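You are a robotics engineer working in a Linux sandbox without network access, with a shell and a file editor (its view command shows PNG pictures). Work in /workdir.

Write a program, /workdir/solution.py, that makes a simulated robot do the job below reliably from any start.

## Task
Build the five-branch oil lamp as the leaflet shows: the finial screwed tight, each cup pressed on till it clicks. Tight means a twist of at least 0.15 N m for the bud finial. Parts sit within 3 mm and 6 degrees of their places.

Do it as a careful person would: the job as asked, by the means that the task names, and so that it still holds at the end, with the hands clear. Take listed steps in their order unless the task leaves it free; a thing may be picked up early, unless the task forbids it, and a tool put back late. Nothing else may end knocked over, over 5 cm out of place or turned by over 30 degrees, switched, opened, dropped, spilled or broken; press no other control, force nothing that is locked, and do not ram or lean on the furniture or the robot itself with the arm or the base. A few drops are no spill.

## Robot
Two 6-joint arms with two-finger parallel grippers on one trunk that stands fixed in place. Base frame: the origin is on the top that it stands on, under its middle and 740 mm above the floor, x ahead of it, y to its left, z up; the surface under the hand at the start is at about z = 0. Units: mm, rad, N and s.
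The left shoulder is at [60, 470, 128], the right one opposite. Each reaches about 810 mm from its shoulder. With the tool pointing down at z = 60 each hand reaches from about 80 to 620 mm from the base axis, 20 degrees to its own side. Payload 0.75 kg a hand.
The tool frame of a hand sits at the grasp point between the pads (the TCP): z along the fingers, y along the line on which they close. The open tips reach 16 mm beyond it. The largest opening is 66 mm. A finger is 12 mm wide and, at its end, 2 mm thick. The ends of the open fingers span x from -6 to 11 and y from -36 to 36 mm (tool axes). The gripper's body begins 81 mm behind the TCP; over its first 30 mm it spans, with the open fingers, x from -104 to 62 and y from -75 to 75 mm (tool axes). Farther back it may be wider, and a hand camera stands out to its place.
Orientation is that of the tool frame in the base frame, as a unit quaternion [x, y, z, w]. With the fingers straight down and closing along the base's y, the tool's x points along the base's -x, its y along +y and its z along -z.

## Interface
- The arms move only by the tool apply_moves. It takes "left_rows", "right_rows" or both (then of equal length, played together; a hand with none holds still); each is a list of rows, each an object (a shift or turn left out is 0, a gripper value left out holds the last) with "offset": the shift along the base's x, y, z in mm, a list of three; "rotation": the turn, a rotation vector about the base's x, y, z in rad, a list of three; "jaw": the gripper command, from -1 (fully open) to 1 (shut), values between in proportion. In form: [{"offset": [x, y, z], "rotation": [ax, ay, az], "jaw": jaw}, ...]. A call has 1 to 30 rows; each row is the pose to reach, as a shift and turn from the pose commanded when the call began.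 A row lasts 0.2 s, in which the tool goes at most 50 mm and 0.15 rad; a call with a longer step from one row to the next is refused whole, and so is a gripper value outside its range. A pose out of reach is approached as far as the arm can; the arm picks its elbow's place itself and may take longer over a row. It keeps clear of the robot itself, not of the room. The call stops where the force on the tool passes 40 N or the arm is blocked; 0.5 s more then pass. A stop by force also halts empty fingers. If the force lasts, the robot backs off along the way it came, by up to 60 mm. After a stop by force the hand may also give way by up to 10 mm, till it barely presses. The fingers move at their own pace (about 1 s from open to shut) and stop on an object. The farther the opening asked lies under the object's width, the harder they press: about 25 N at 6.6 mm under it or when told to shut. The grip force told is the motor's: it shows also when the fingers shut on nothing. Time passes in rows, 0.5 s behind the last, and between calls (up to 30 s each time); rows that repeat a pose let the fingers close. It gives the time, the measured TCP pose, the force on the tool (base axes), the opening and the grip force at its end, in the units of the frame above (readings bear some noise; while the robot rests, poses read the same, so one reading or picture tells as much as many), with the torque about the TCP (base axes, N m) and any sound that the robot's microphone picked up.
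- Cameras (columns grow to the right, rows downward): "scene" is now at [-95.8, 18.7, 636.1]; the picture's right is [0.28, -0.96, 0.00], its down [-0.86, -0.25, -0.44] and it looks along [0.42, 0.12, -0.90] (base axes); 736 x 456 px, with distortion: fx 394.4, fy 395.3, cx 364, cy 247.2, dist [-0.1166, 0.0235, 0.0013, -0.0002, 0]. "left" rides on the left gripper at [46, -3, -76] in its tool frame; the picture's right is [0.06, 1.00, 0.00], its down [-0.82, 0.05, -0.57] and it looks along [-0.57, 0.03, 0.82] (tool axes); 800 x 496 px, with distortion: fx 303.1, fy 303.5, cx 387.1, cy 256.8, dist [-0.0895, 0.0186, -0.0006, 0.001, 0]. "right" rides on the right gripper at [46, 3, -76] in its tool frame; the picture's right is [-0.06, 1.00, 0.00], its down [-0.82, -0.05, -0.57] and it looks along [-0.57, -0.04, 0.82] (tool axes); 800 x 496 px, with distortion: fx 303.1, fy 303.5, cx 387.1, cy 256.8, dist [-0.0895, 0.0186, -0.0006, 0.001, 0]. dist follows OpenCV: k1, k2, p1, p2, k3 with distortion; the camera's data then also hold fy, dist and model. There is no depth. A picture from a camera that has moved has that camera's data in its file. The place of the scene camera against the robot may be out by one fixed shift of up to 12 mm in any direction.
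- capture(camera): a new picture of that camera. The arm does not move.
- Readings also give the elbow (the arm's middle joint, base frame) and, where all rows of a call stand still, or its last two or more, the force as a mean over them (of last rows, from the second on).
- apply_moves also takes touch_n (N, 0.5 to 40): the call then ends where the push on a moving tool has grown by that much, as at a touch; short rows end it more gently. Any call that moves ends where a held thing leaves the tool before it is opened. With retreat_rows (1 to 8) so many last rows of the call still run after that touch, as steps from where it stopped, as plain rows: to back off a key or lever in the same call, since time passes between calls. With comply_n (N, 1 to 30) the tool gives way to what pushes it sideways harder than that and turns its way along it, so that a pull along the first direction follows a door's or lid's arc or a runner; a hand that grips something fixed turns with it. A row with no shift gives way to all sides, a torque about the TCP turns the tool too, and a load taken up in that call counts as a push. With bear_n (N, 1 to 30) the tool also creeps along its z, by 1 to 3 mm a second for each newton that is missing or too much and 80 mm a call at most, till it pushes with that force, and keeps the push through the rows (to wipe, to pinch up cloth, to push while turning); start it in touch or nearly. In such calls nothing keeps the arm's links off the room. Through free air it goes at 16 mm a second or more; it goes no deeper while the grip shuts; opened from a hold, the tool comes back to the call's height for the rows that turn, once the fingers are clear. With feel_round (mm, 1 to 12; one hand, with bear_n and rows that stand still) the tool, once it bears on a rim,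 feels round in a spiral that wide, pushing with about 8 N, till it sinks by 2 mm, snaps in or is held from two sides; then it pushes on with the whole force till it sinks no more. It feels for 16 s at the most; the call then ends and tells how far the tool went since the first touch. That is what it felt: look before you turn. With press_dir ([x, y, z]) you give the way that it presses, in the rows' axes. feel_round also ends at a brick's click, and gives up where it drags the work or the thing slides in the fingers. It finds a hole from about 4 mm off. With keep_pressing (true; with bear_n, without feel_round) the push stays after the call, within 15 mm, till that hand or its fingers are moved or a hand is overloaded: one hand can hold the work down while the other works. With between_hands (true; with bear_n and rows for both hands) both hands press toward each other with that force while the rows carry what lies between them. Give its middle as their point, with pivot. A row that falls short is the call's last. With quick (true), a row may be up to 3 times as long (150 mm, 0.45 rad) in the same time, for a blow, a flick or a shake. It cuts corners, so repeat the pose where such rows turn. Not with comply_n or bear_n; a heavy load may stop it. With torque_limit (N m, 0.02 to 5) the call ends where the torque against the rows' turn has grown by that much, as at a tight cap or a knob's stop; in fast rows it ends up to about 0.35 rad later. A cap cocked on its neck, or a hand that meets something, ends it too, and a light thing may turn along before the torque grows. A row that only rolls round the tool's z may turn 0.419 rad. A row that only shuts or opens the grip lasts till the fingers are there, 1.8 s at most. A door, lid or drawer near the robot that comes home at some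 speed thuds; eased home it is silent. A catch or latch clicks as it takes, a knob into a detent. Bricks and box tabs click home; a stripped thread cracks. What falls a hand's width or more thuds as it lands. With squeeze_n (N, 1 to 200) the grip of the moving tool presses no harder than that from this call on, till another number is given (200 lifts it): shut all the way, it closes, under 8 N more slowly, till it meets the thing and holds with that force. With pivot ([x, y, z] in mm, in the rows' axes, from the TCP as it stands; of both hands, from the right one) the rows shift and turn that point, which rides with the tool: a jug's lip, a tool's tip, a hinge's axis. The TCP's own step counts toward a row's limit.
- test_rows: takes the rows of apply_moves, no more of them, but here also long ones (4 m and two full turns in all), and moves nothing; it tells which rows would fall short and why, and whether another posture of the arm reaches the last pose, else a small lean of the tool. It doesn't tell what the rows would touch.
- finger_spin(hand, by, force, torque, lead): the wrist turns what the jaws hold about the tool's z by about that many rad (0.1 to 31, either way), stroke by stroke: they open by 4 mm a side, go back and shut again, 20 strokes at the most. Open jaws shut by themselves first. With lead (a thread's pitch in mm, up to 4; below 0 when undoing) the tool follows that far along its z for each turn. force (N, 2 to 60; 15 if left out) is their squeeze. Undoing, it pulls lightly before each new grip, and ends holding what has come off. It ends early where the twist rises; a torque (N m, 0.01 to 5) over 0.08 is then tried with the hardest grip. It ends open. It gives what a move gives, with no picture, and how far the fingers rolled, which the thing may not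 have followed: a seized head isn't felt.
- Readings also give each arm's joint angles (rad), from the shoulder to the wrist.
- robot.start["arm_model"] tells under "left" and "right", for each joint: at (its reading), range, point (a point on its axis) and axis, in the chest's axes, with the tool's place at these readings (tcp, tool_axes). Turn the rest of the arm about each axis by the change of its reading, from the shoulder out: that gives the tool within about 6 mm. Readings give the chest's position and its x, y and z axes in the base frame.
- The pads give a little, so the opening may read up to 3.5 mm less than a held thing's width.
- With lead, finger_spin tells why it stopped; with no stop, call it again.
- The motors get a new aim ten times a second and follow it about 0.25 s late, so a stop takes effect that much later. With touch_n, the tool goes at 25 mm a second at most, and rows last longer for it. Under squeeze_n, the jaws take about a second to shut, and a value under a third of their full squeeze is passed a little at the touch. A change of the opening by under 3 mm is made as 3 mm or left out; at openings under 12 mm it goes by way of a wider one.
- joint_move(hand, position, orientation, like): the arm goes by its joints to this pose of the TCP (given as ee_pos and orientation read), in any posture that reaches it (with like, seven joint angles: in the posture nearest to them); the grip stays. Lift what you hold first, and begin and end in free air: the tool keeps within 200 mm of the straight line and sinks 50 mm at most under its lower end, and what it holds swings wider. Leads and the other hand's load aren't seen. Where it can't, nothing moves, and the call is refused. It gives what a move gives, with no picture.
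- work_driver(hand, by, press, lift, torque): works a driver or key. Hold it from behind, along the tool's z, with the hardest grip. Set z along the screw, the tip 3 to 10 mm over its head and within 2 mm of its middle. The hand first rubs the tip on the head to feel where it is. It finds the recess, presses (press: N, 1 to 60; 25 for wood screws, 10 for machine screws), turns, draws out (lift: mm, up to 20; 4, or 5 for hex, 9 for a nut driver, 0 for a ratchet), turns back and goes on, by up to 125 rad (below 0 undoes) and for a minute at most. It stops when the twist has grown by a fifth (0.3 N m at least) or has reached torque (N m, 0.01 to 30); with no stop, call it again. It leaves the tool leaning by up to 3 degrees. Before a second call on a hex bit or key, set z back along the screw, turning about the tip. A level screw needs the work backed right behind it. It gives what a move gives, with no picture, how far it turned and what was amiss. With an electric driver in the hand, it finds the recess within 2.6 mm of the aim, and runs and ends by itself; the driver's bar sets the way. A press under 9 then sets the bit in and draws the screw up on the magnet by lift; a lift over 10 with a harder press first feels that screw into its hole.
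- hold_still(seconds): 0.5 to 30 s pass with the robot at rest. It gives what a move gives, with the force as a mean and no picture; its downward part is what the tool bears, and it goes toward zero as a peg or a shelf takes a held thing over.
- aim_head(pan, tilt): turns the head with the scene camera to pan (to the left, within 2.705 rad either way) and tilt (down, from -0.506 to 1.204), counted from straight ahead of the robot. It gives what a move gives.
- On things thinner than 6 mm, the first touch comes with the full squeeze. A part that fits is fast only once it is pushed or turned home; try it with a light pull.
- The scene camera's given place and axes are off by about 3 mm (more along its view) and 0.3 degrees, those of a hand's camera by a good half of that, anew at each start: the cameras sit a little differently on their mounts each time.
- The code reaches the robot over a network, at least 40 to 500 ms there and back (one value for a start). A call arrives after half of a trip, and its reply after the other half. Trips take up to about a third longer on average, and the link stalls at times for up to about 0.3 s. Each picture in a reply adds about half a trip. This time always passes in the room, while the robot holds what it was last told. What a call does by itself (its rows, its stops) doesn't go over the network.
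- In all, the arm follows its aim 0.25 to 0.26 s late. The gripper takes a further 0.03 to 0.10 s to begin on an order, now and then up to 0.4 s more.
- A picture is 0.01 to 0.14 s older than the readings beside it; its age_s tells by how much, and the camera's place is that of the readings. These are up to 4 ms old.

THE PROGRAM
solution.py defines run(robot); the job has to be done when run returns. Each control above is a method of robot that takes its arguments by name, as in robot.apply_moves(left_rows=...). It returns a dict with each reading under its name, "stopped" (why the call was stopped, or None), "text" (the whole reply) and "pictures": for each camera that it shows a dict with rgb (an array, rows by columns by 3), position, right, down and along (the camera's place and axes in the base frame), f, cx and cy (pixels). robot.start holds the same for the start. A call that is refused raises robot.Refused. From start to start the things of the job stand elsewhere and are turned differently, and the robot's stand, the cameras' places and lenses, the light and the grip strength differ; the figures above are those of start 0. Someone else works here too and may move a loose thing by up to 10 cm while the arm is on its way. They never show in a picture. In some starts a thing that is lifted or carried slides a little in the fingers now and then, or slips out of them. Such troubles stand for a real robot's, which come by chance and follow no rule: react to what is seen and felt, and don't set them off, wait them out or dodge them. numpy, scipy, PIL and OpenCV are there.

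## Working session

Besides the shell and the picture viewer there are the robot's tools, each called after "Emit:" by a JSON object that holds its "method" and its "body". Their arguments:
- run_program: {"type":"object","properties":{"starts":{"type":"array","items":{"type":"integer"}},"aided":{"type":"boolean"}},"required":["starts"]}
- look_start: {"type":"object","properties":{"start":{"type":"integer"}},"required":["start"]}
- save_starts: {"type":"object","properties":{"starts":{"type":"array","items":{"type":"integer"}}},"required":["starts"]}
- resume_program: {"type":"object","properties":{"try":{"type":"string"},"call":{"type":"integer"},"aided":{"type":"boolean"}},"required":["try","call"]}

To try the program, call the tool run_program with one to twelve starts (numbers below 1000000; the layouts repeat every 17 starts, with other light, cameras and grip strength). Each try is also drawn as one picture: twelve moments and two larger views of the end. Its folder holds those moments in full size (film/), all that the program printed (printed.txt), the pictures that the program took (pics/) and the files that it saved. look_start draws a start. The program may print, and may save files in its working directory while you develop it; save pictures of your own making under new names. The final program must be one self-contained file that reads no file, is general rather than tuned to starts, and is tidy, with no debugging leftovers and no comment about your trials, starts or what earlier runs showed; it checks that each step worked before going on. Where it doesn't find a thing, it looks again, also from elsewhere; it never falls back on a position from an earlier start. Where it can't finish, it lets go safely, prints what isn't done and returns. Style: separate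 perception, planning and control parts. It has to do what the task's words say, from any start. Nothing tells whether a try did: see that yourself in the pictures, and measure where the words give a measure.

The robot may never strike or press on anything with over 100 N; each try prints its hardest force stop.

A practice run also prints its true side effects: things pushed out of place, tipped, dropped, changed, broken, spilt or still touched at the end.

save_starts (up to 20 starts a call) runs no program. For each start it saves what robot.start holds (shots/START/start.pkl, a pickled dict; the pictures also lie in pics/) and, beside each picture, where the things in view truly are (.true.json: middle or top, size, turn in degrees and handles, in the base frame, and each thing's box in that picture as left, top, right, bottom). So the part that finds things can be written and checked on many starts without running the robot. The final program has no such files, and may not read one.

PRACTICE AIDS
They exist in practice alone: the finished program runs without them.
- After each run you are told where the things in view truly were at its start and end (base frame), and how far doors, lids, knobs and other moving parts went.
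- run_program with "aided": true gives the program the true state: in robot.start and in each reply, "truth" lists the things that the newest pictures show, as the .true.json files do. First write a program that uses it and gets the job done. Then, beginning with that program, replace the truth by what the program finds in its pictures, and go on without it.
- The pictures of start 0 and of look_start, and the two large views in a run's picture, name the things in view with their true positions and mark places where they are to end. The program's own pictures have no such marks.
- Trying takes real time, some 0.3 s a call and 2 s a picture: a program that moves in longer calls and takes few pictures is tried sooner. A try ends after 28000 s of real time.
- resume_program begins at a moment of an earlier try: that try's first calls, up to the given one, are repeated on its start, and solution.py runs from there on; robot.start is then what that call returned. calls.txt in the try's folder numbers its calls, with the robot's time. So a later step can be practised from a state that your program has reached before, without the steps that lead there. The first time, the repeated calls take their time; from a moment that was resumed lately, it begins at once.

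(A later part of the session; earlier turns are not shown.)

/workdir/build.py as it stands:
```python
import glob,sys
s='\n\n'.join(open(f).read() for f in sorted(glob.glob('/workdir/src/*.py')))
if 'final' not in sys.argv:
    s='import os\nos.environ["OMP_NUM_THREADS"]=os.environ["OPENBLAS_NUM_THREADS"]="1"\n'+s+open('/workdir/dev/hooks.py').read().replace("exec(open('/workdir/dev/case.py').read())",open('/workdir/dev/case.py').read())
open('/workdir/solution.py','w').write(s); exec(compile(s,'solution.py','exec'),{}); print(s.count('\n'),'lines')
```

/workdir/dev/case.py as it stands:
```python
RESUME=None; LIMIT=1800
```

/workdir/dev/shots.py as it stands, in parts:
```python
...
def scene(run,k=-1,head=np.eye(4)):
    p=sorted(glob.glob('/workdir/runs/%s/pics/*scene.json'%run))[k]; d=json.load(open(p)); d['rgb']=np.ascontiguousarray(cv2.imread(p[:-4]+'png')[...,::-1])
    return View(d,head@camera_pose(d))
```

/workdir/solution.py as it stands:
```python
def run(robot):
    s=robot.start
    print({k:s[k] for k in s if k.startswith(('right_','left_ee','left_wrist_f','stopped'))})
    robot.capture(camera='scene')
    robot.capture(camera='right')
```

Emit:
{"method": "resume_program", "body": {"try": "050_start123", "call": 103, "aided": true}}

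```text
start 123: the program ran to its end; ended at 258 s after 2 calls; force stops 0; side effects: lamp foot is still touched; picture: runs/051_start123/film.png
truly, at the start (base frame, mm): lamp foot middle [361.0, -62.0, 100.0], turned -95.0 degrees; bulb stem middle [112.0, -123.0, 22.0], turned 110.0 degrees; five-hole hub middle [486.0, 103.0, 16.0], turned -79.0 degrees; banded stem middle [310.0, -231.0, 26.0], turned -178.0 degrees; top bowl middle [489.0, -229.0, 11.0], turned 4.0 degrees; scroll branch middle [186.0, 412.0, 14.0], turned -101.0 degrees; scroll branch middle [176.0, 226.0, 14.0], turned 157.0 degrees; scroll branch middle [402.0, 240.0, 8.0], turned 117.0 degrees; scroll branch middle [465.0, 251.0, 14.0], turned -132.0 degrees; scroll branch middle [224.0, 22.0, 14.0], turned -88.0 degrees; bud finial middle [374.0, -212.0, 26.0], turned 43.0 degrees; wick cup middle [386.0, -374.0, 13.0], turned -101.0 degrees; wick cup middle [415.0, -459.0, 13.0], turned 131.0 degrees; wick cup middle [163.0, -262.0, 13.0], turned -41.0 degrees; wick cup middle [504.0, -20.0, 13.0], turned -161.0 degrees; wick cup middle [225.0, -122.0, 13.0], turned 35.0 degrees
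truly, at the end (base frame, mm): lamp foot middle [199.0, -140.0, 100.0], turned -91.0 degrees; bulb stem middle [112.0, -123.0, 22.0], turned 110.0 degrees; five-hole hub middle [486.0, 103.0, 16.0], turned -79.0 degrees; banded stem middle [310.0, -231.0, 26.0], turned -178.0 degrees; top bowl middle [489.0, -229.0, 11.0], turned 4.0 degrees; scroll branch middle [186.0, 412.0, 14.0], turned -101.0 degrees; scroll branch middle [176.0, 226.0, 14.0], turned 157.0 degrees; scroll branch middle [402.0, 240.0, 8.0], turned 117.0 degrees; scroll branch middle [465.0, 251.0, 14.0], turned -132.0 degrees; scroll branch middle [224.0, 22.0, 14.0], turned -88.0 degrees; bud finial middle [374.0, -212.0, 26.0], turned 43.0 degrees; wick cup middle [386.0, -374.0, 13.0], turned -101.0 degrees; wick cup middle [415.0, -459.0, 13.0], turned 131.0 degrees; wick cup middle [163.0, -262.0, 13.0], turned -41.0 degrees; wick cup middle [504.0, -20.0, 13.0], turned -161.0 degrees; wick cup middle [500.0, -350.0, 13.0], turned -10.0 degrees
{'stopped': None, 'left_ee_pos': [128.2, -115.0, 36.1], 'left_wrist_force': [1.4, 10.7, 4.4], 'right_ee_pos': [308.7, -469.9, 291.0], 'right_orientation': [0.0, 1.0, 0.001, 0.003], 'right_wrist_force': [1.7, 0.2, 2.4], 'right_wrist_torque': [0.03, 0.05, -0.02], 'right_opening': 28.3, 'right_gripper_force': 0.1, 'right_joint angles': [-0.002, -0.347, 0.0, 1.716, 0.002, 1.768, -0.002], 'right_elbow': [14.0, -469.9, 430.0]}
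```

```bash
cd /workdir; ls runs/050_start123/pics | grep png | sort -n | awk -F_ '$1>60 && $1<135' | tr '\n' ' '; ls runs/051_start123/pics; python - <<'E'
import glob,cv2,numpy as np,os
fs=sorted(glob.glob('runs/050_start123/pics/*.png'),key=lambda f:int(os.path.basename(f).split('_')[0]))
sc=[f for f in fs if 'scene' in f]
k=fs.index(sc[4]); sel=[sc[3]]+fs[k-1:k+3]+[sorted(glob.glob('runs/051_start123/pics/*scene.png'))[-1]]
ims=[]
for f in sel:
    im=cv2.resize(cv2.imread(f),(640,397)); cv2.putText(im,f[5:8]+' '+os.path.basename(f),(4,20),0,0.7,(0,255,255),2); ims.append(im)
cv2.imwrite('tmp/m.png',np.vstack([np.hstack(ims[k:k+3]) for k in (0,3)]))
E
```

```text
063_right.png 067_right.png 076_right.png 079_scene.png 084_right.png 086_right.png 107_right.png 112_scene.png 116_left.png 118_left.png 132_scene.png 129_scene.json
129_scene.png
130_right.json
130_right.png
```

View /workdir/tmp/m.png

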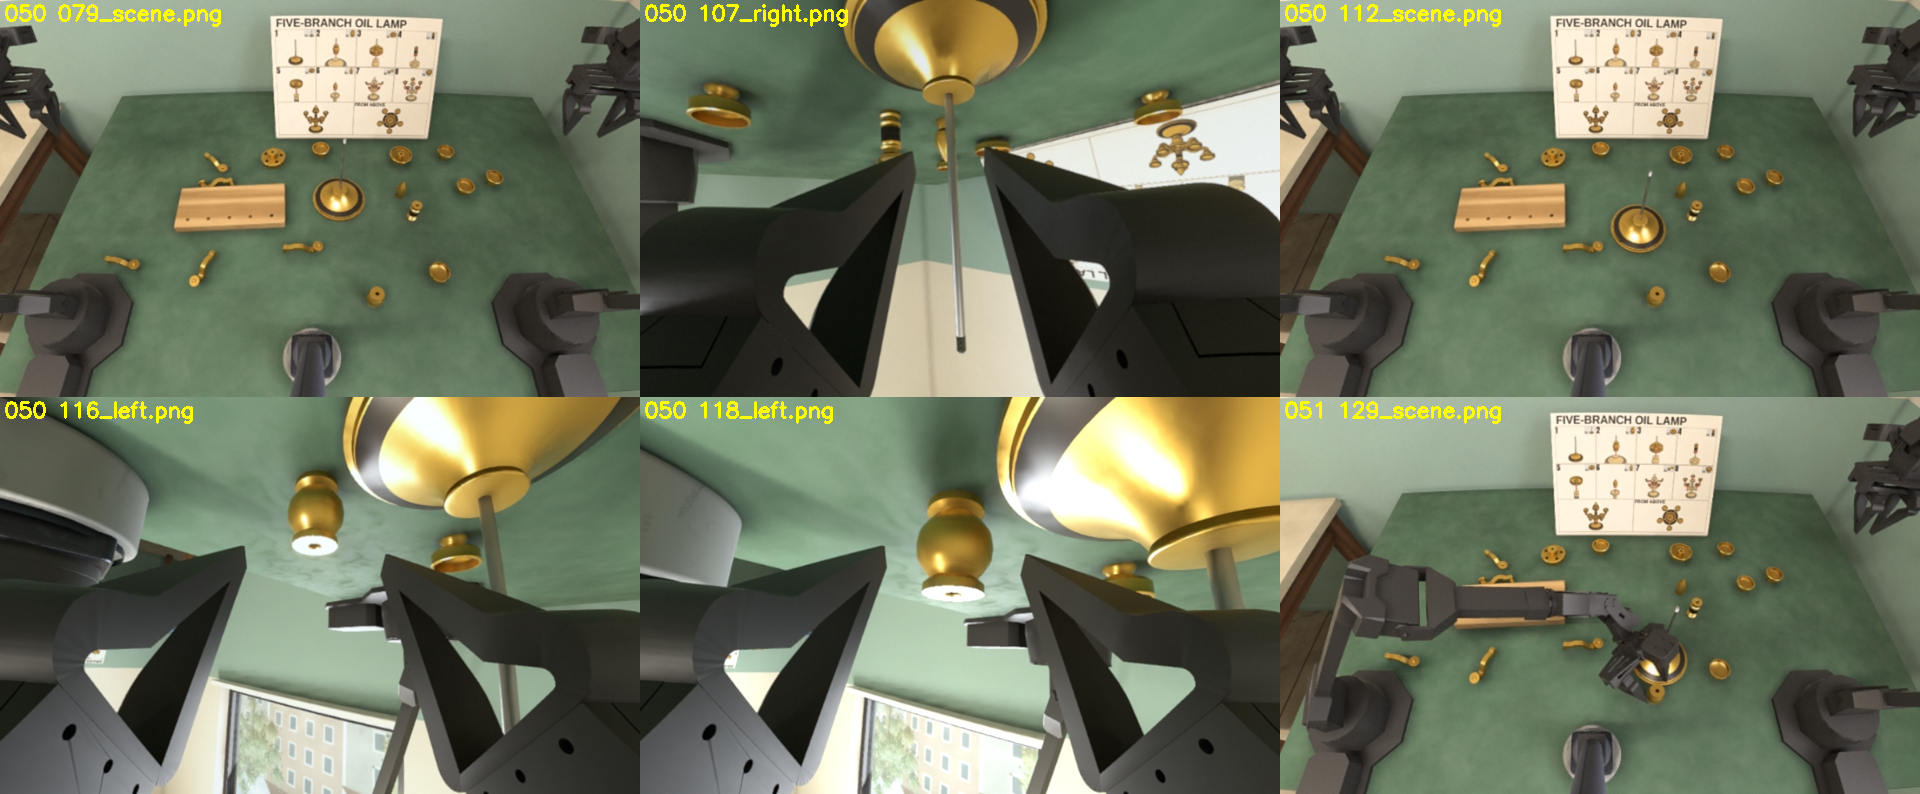

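Emit:
{"method": "resume_program", "body": {"try": "050_start116", "call": 153, "aided": true}}

```text
start 116: the program ran to its end; ended at 391 s after 2 calls; force stops 1, the hardest at 40 N; side effects: lamp hub is still touched; lamp hub does not stay where it was left; picture: runs/052_start116/film.png
truly, at the start (base frame, mm): lamp foot middle [451.0, -90.0, 100.0], turned -172.0 degrees; bulb stem middle [235.0, 133.0, 22.0], turned 148.0 degrees; five-hole hub middle [481.0, 43.0, 16.0], turned -124.0 degrees; banded stem middle [313.0, -21.0, 26.0], turned -1.0 degrees; top bowl middle [472.0, -300.0, 11.0], turned 156.0 degrees; scroll branch middle [475.0, 232.0, 14.0], turned 176.0 degrees; scroll branch middle [159.0, 244.0, 14.0], turned 108.0 degrees; scroll branch middle [236.0, -90.0, 14.0], turned 120.0 degrees; scroll branch middle [510.0, 295.0, 14.0], turned 3.0 degrees; scroll branch middle [219.0, 301.0, 14.0], turned -74.0 degrees; bud finial middle [233.0, -290.0, 26.0], turned -107.0 degrees; wick cup middle [324.0, -407.0, 13.0], turned -54.0 degrees; wick cup middle [160.0, -178.0, 13.0], turned -112.0 degrees; wick cup middle [342.0, -240.0, 13.0], turned 141.0 degrees; wick cup middle [479.0, -386.0, 13.0], turned 150.0 degrees; wick cup middle [168.0, -315.0, 13.0], turned 23.0 degrees
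truly, at the end (base frame, mm): lamp foot middle [291.0, -130.0, 100.0], turned -164.0 degrees; bulb stem middle [291.0, -130.0, 62.0], turned 103.0 degrees; five-hole hub middle [399.0, 92.0, 80.0], turned -120.0 degrees; banded stem middle [313.0, -21.0, 26.0], turned -1.0 degrees; top bowl middle [472.0, -300.0, 11.0], turned 156.0 degrees; scroll branch middle [475.0, 232.0, 14.0], turned 176.0 degrees; scroll branch middle [159.0, 244.0, 14.0], turned 108.0 degrees; scroll branch middle [148.0, -50.0, 14.0], turned 90.0 degrees; scroll branch middle [510.0, 295.0, 14.0], turned 3.0 degrees; scroll branch middle [219.0, 301.0, 14.0], turned -74.0 degrees; bud finial middle [233.0, -290.0, 26.0], turned -107.0 degrees; wick cup middle [324.0, -407.0, 13.0], turned -54.0 degrees; wick cup middle [160.0, -178.0, 13.0], turned -112.0 degrees; wick cup middle [342.0, -240.0, 13.0], turned 141.0 degrees; wick cup middle [479.0, -386.0, 13.0], turned 150.0 degrees; wick cup middle [168.0, -315.0, 13.0], turned 23.0 degrees
{'stopped': 'stopped in row 7 (right hand): the force on the tool passed its limit at 40 N (the readings are from after the stop); the commanded pose is now the measured one', 'left_ee_pos': [308.2, 469.0, 291.6], 'left_wrist_force': [0.0, -0.5, 0.1], 'right_ee_pos': [395.6, 91.2, 98.2], 'right_orientation': [-0.556, 0.773, 0.171, 0.252], 'right_wrist_force': [2.6, 3.0, -1.7], 'right_wrist_torque': [0.07, 0.01, -0.04], 'right_opening': 23.2, 'right_gripper_force': 24.3, 'right_joint angles': [0.991, 0.733, 0.0, 1.005, 0.182, 0.806, -0.342], 'right_elbow': [193.9, -264.9, 311.0], 'stopped in row 7 (right hand)': 'the force on the tool passed its limit at 40 N (the readings are from after the stop); the commanded pose is now the measured one'}
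```

```bash
cd /workdir; python build.py final; cmp solution.py runs/050_start132/solution.py && echo "identical to the tested file"; grep -n -i -E "open\(|pickle|imwrite|imread|truth|\bos\b|todo|debug|trial|start [0-9]|earlier run" solution.py; grep -n "print(" solution.py; awk 'length>120' solution.py | wc -l; head -32 solution.py; cp runs/052_start116/pics/*_scene.png tmp/stop116.png
```

```text
2588 lines
identical to the tested file
2484:            print(f"Setback: {setback}")
2580:            print("Not done: " + ", ".join(f"{count} x {what}" for what, count in undone.items()))
2582:            print("The lamp is built." if self.finished else "Not done: the last look over the lamp.")
0
from collections import Counter, namedtuple
from contextlib import suppress
from itertools import chain, product

import cv2
import numpy as np
from scipy.optimize import linear_sum_assignment
from scipy.sparse.csgraph import dijkstra
from scipy.spatial import ConvexHull
from scipy.spatial.transform import Rotation

# ======================================================================================
# Geometry: poses are 4 x 4 matrices; twists are (shift, rotation vector). mm and rad.
# ======================================================================================

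UP = np.array([0.0, 0.0, 1.0])
norm = np.linalg.norm


def unit(v):
    return v / np.maximum(norm(v, axis=-1, keepdims=True), 1e-9)


def wrap(angle):
    return (angle + np.pi) % (2 * np.pi) - np.pi


def ramp(value, low, high):
    return np.clip((value - low) / (high - low), 0, 1)


def evenly(count, span=2 * np.pi):
```

View /workdir/tmp/stop116.png

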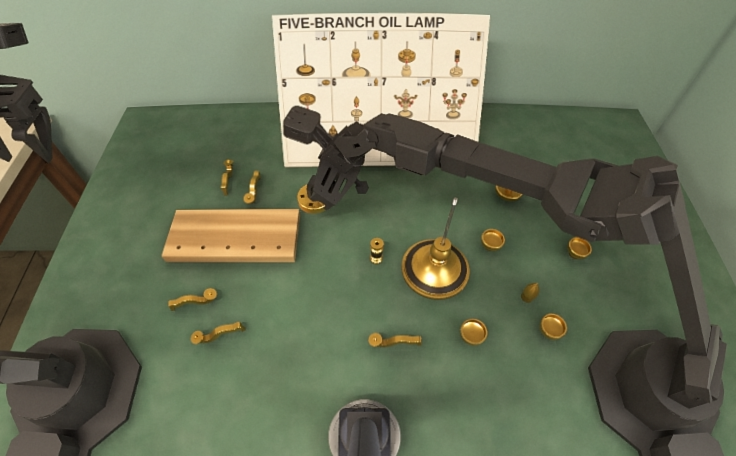

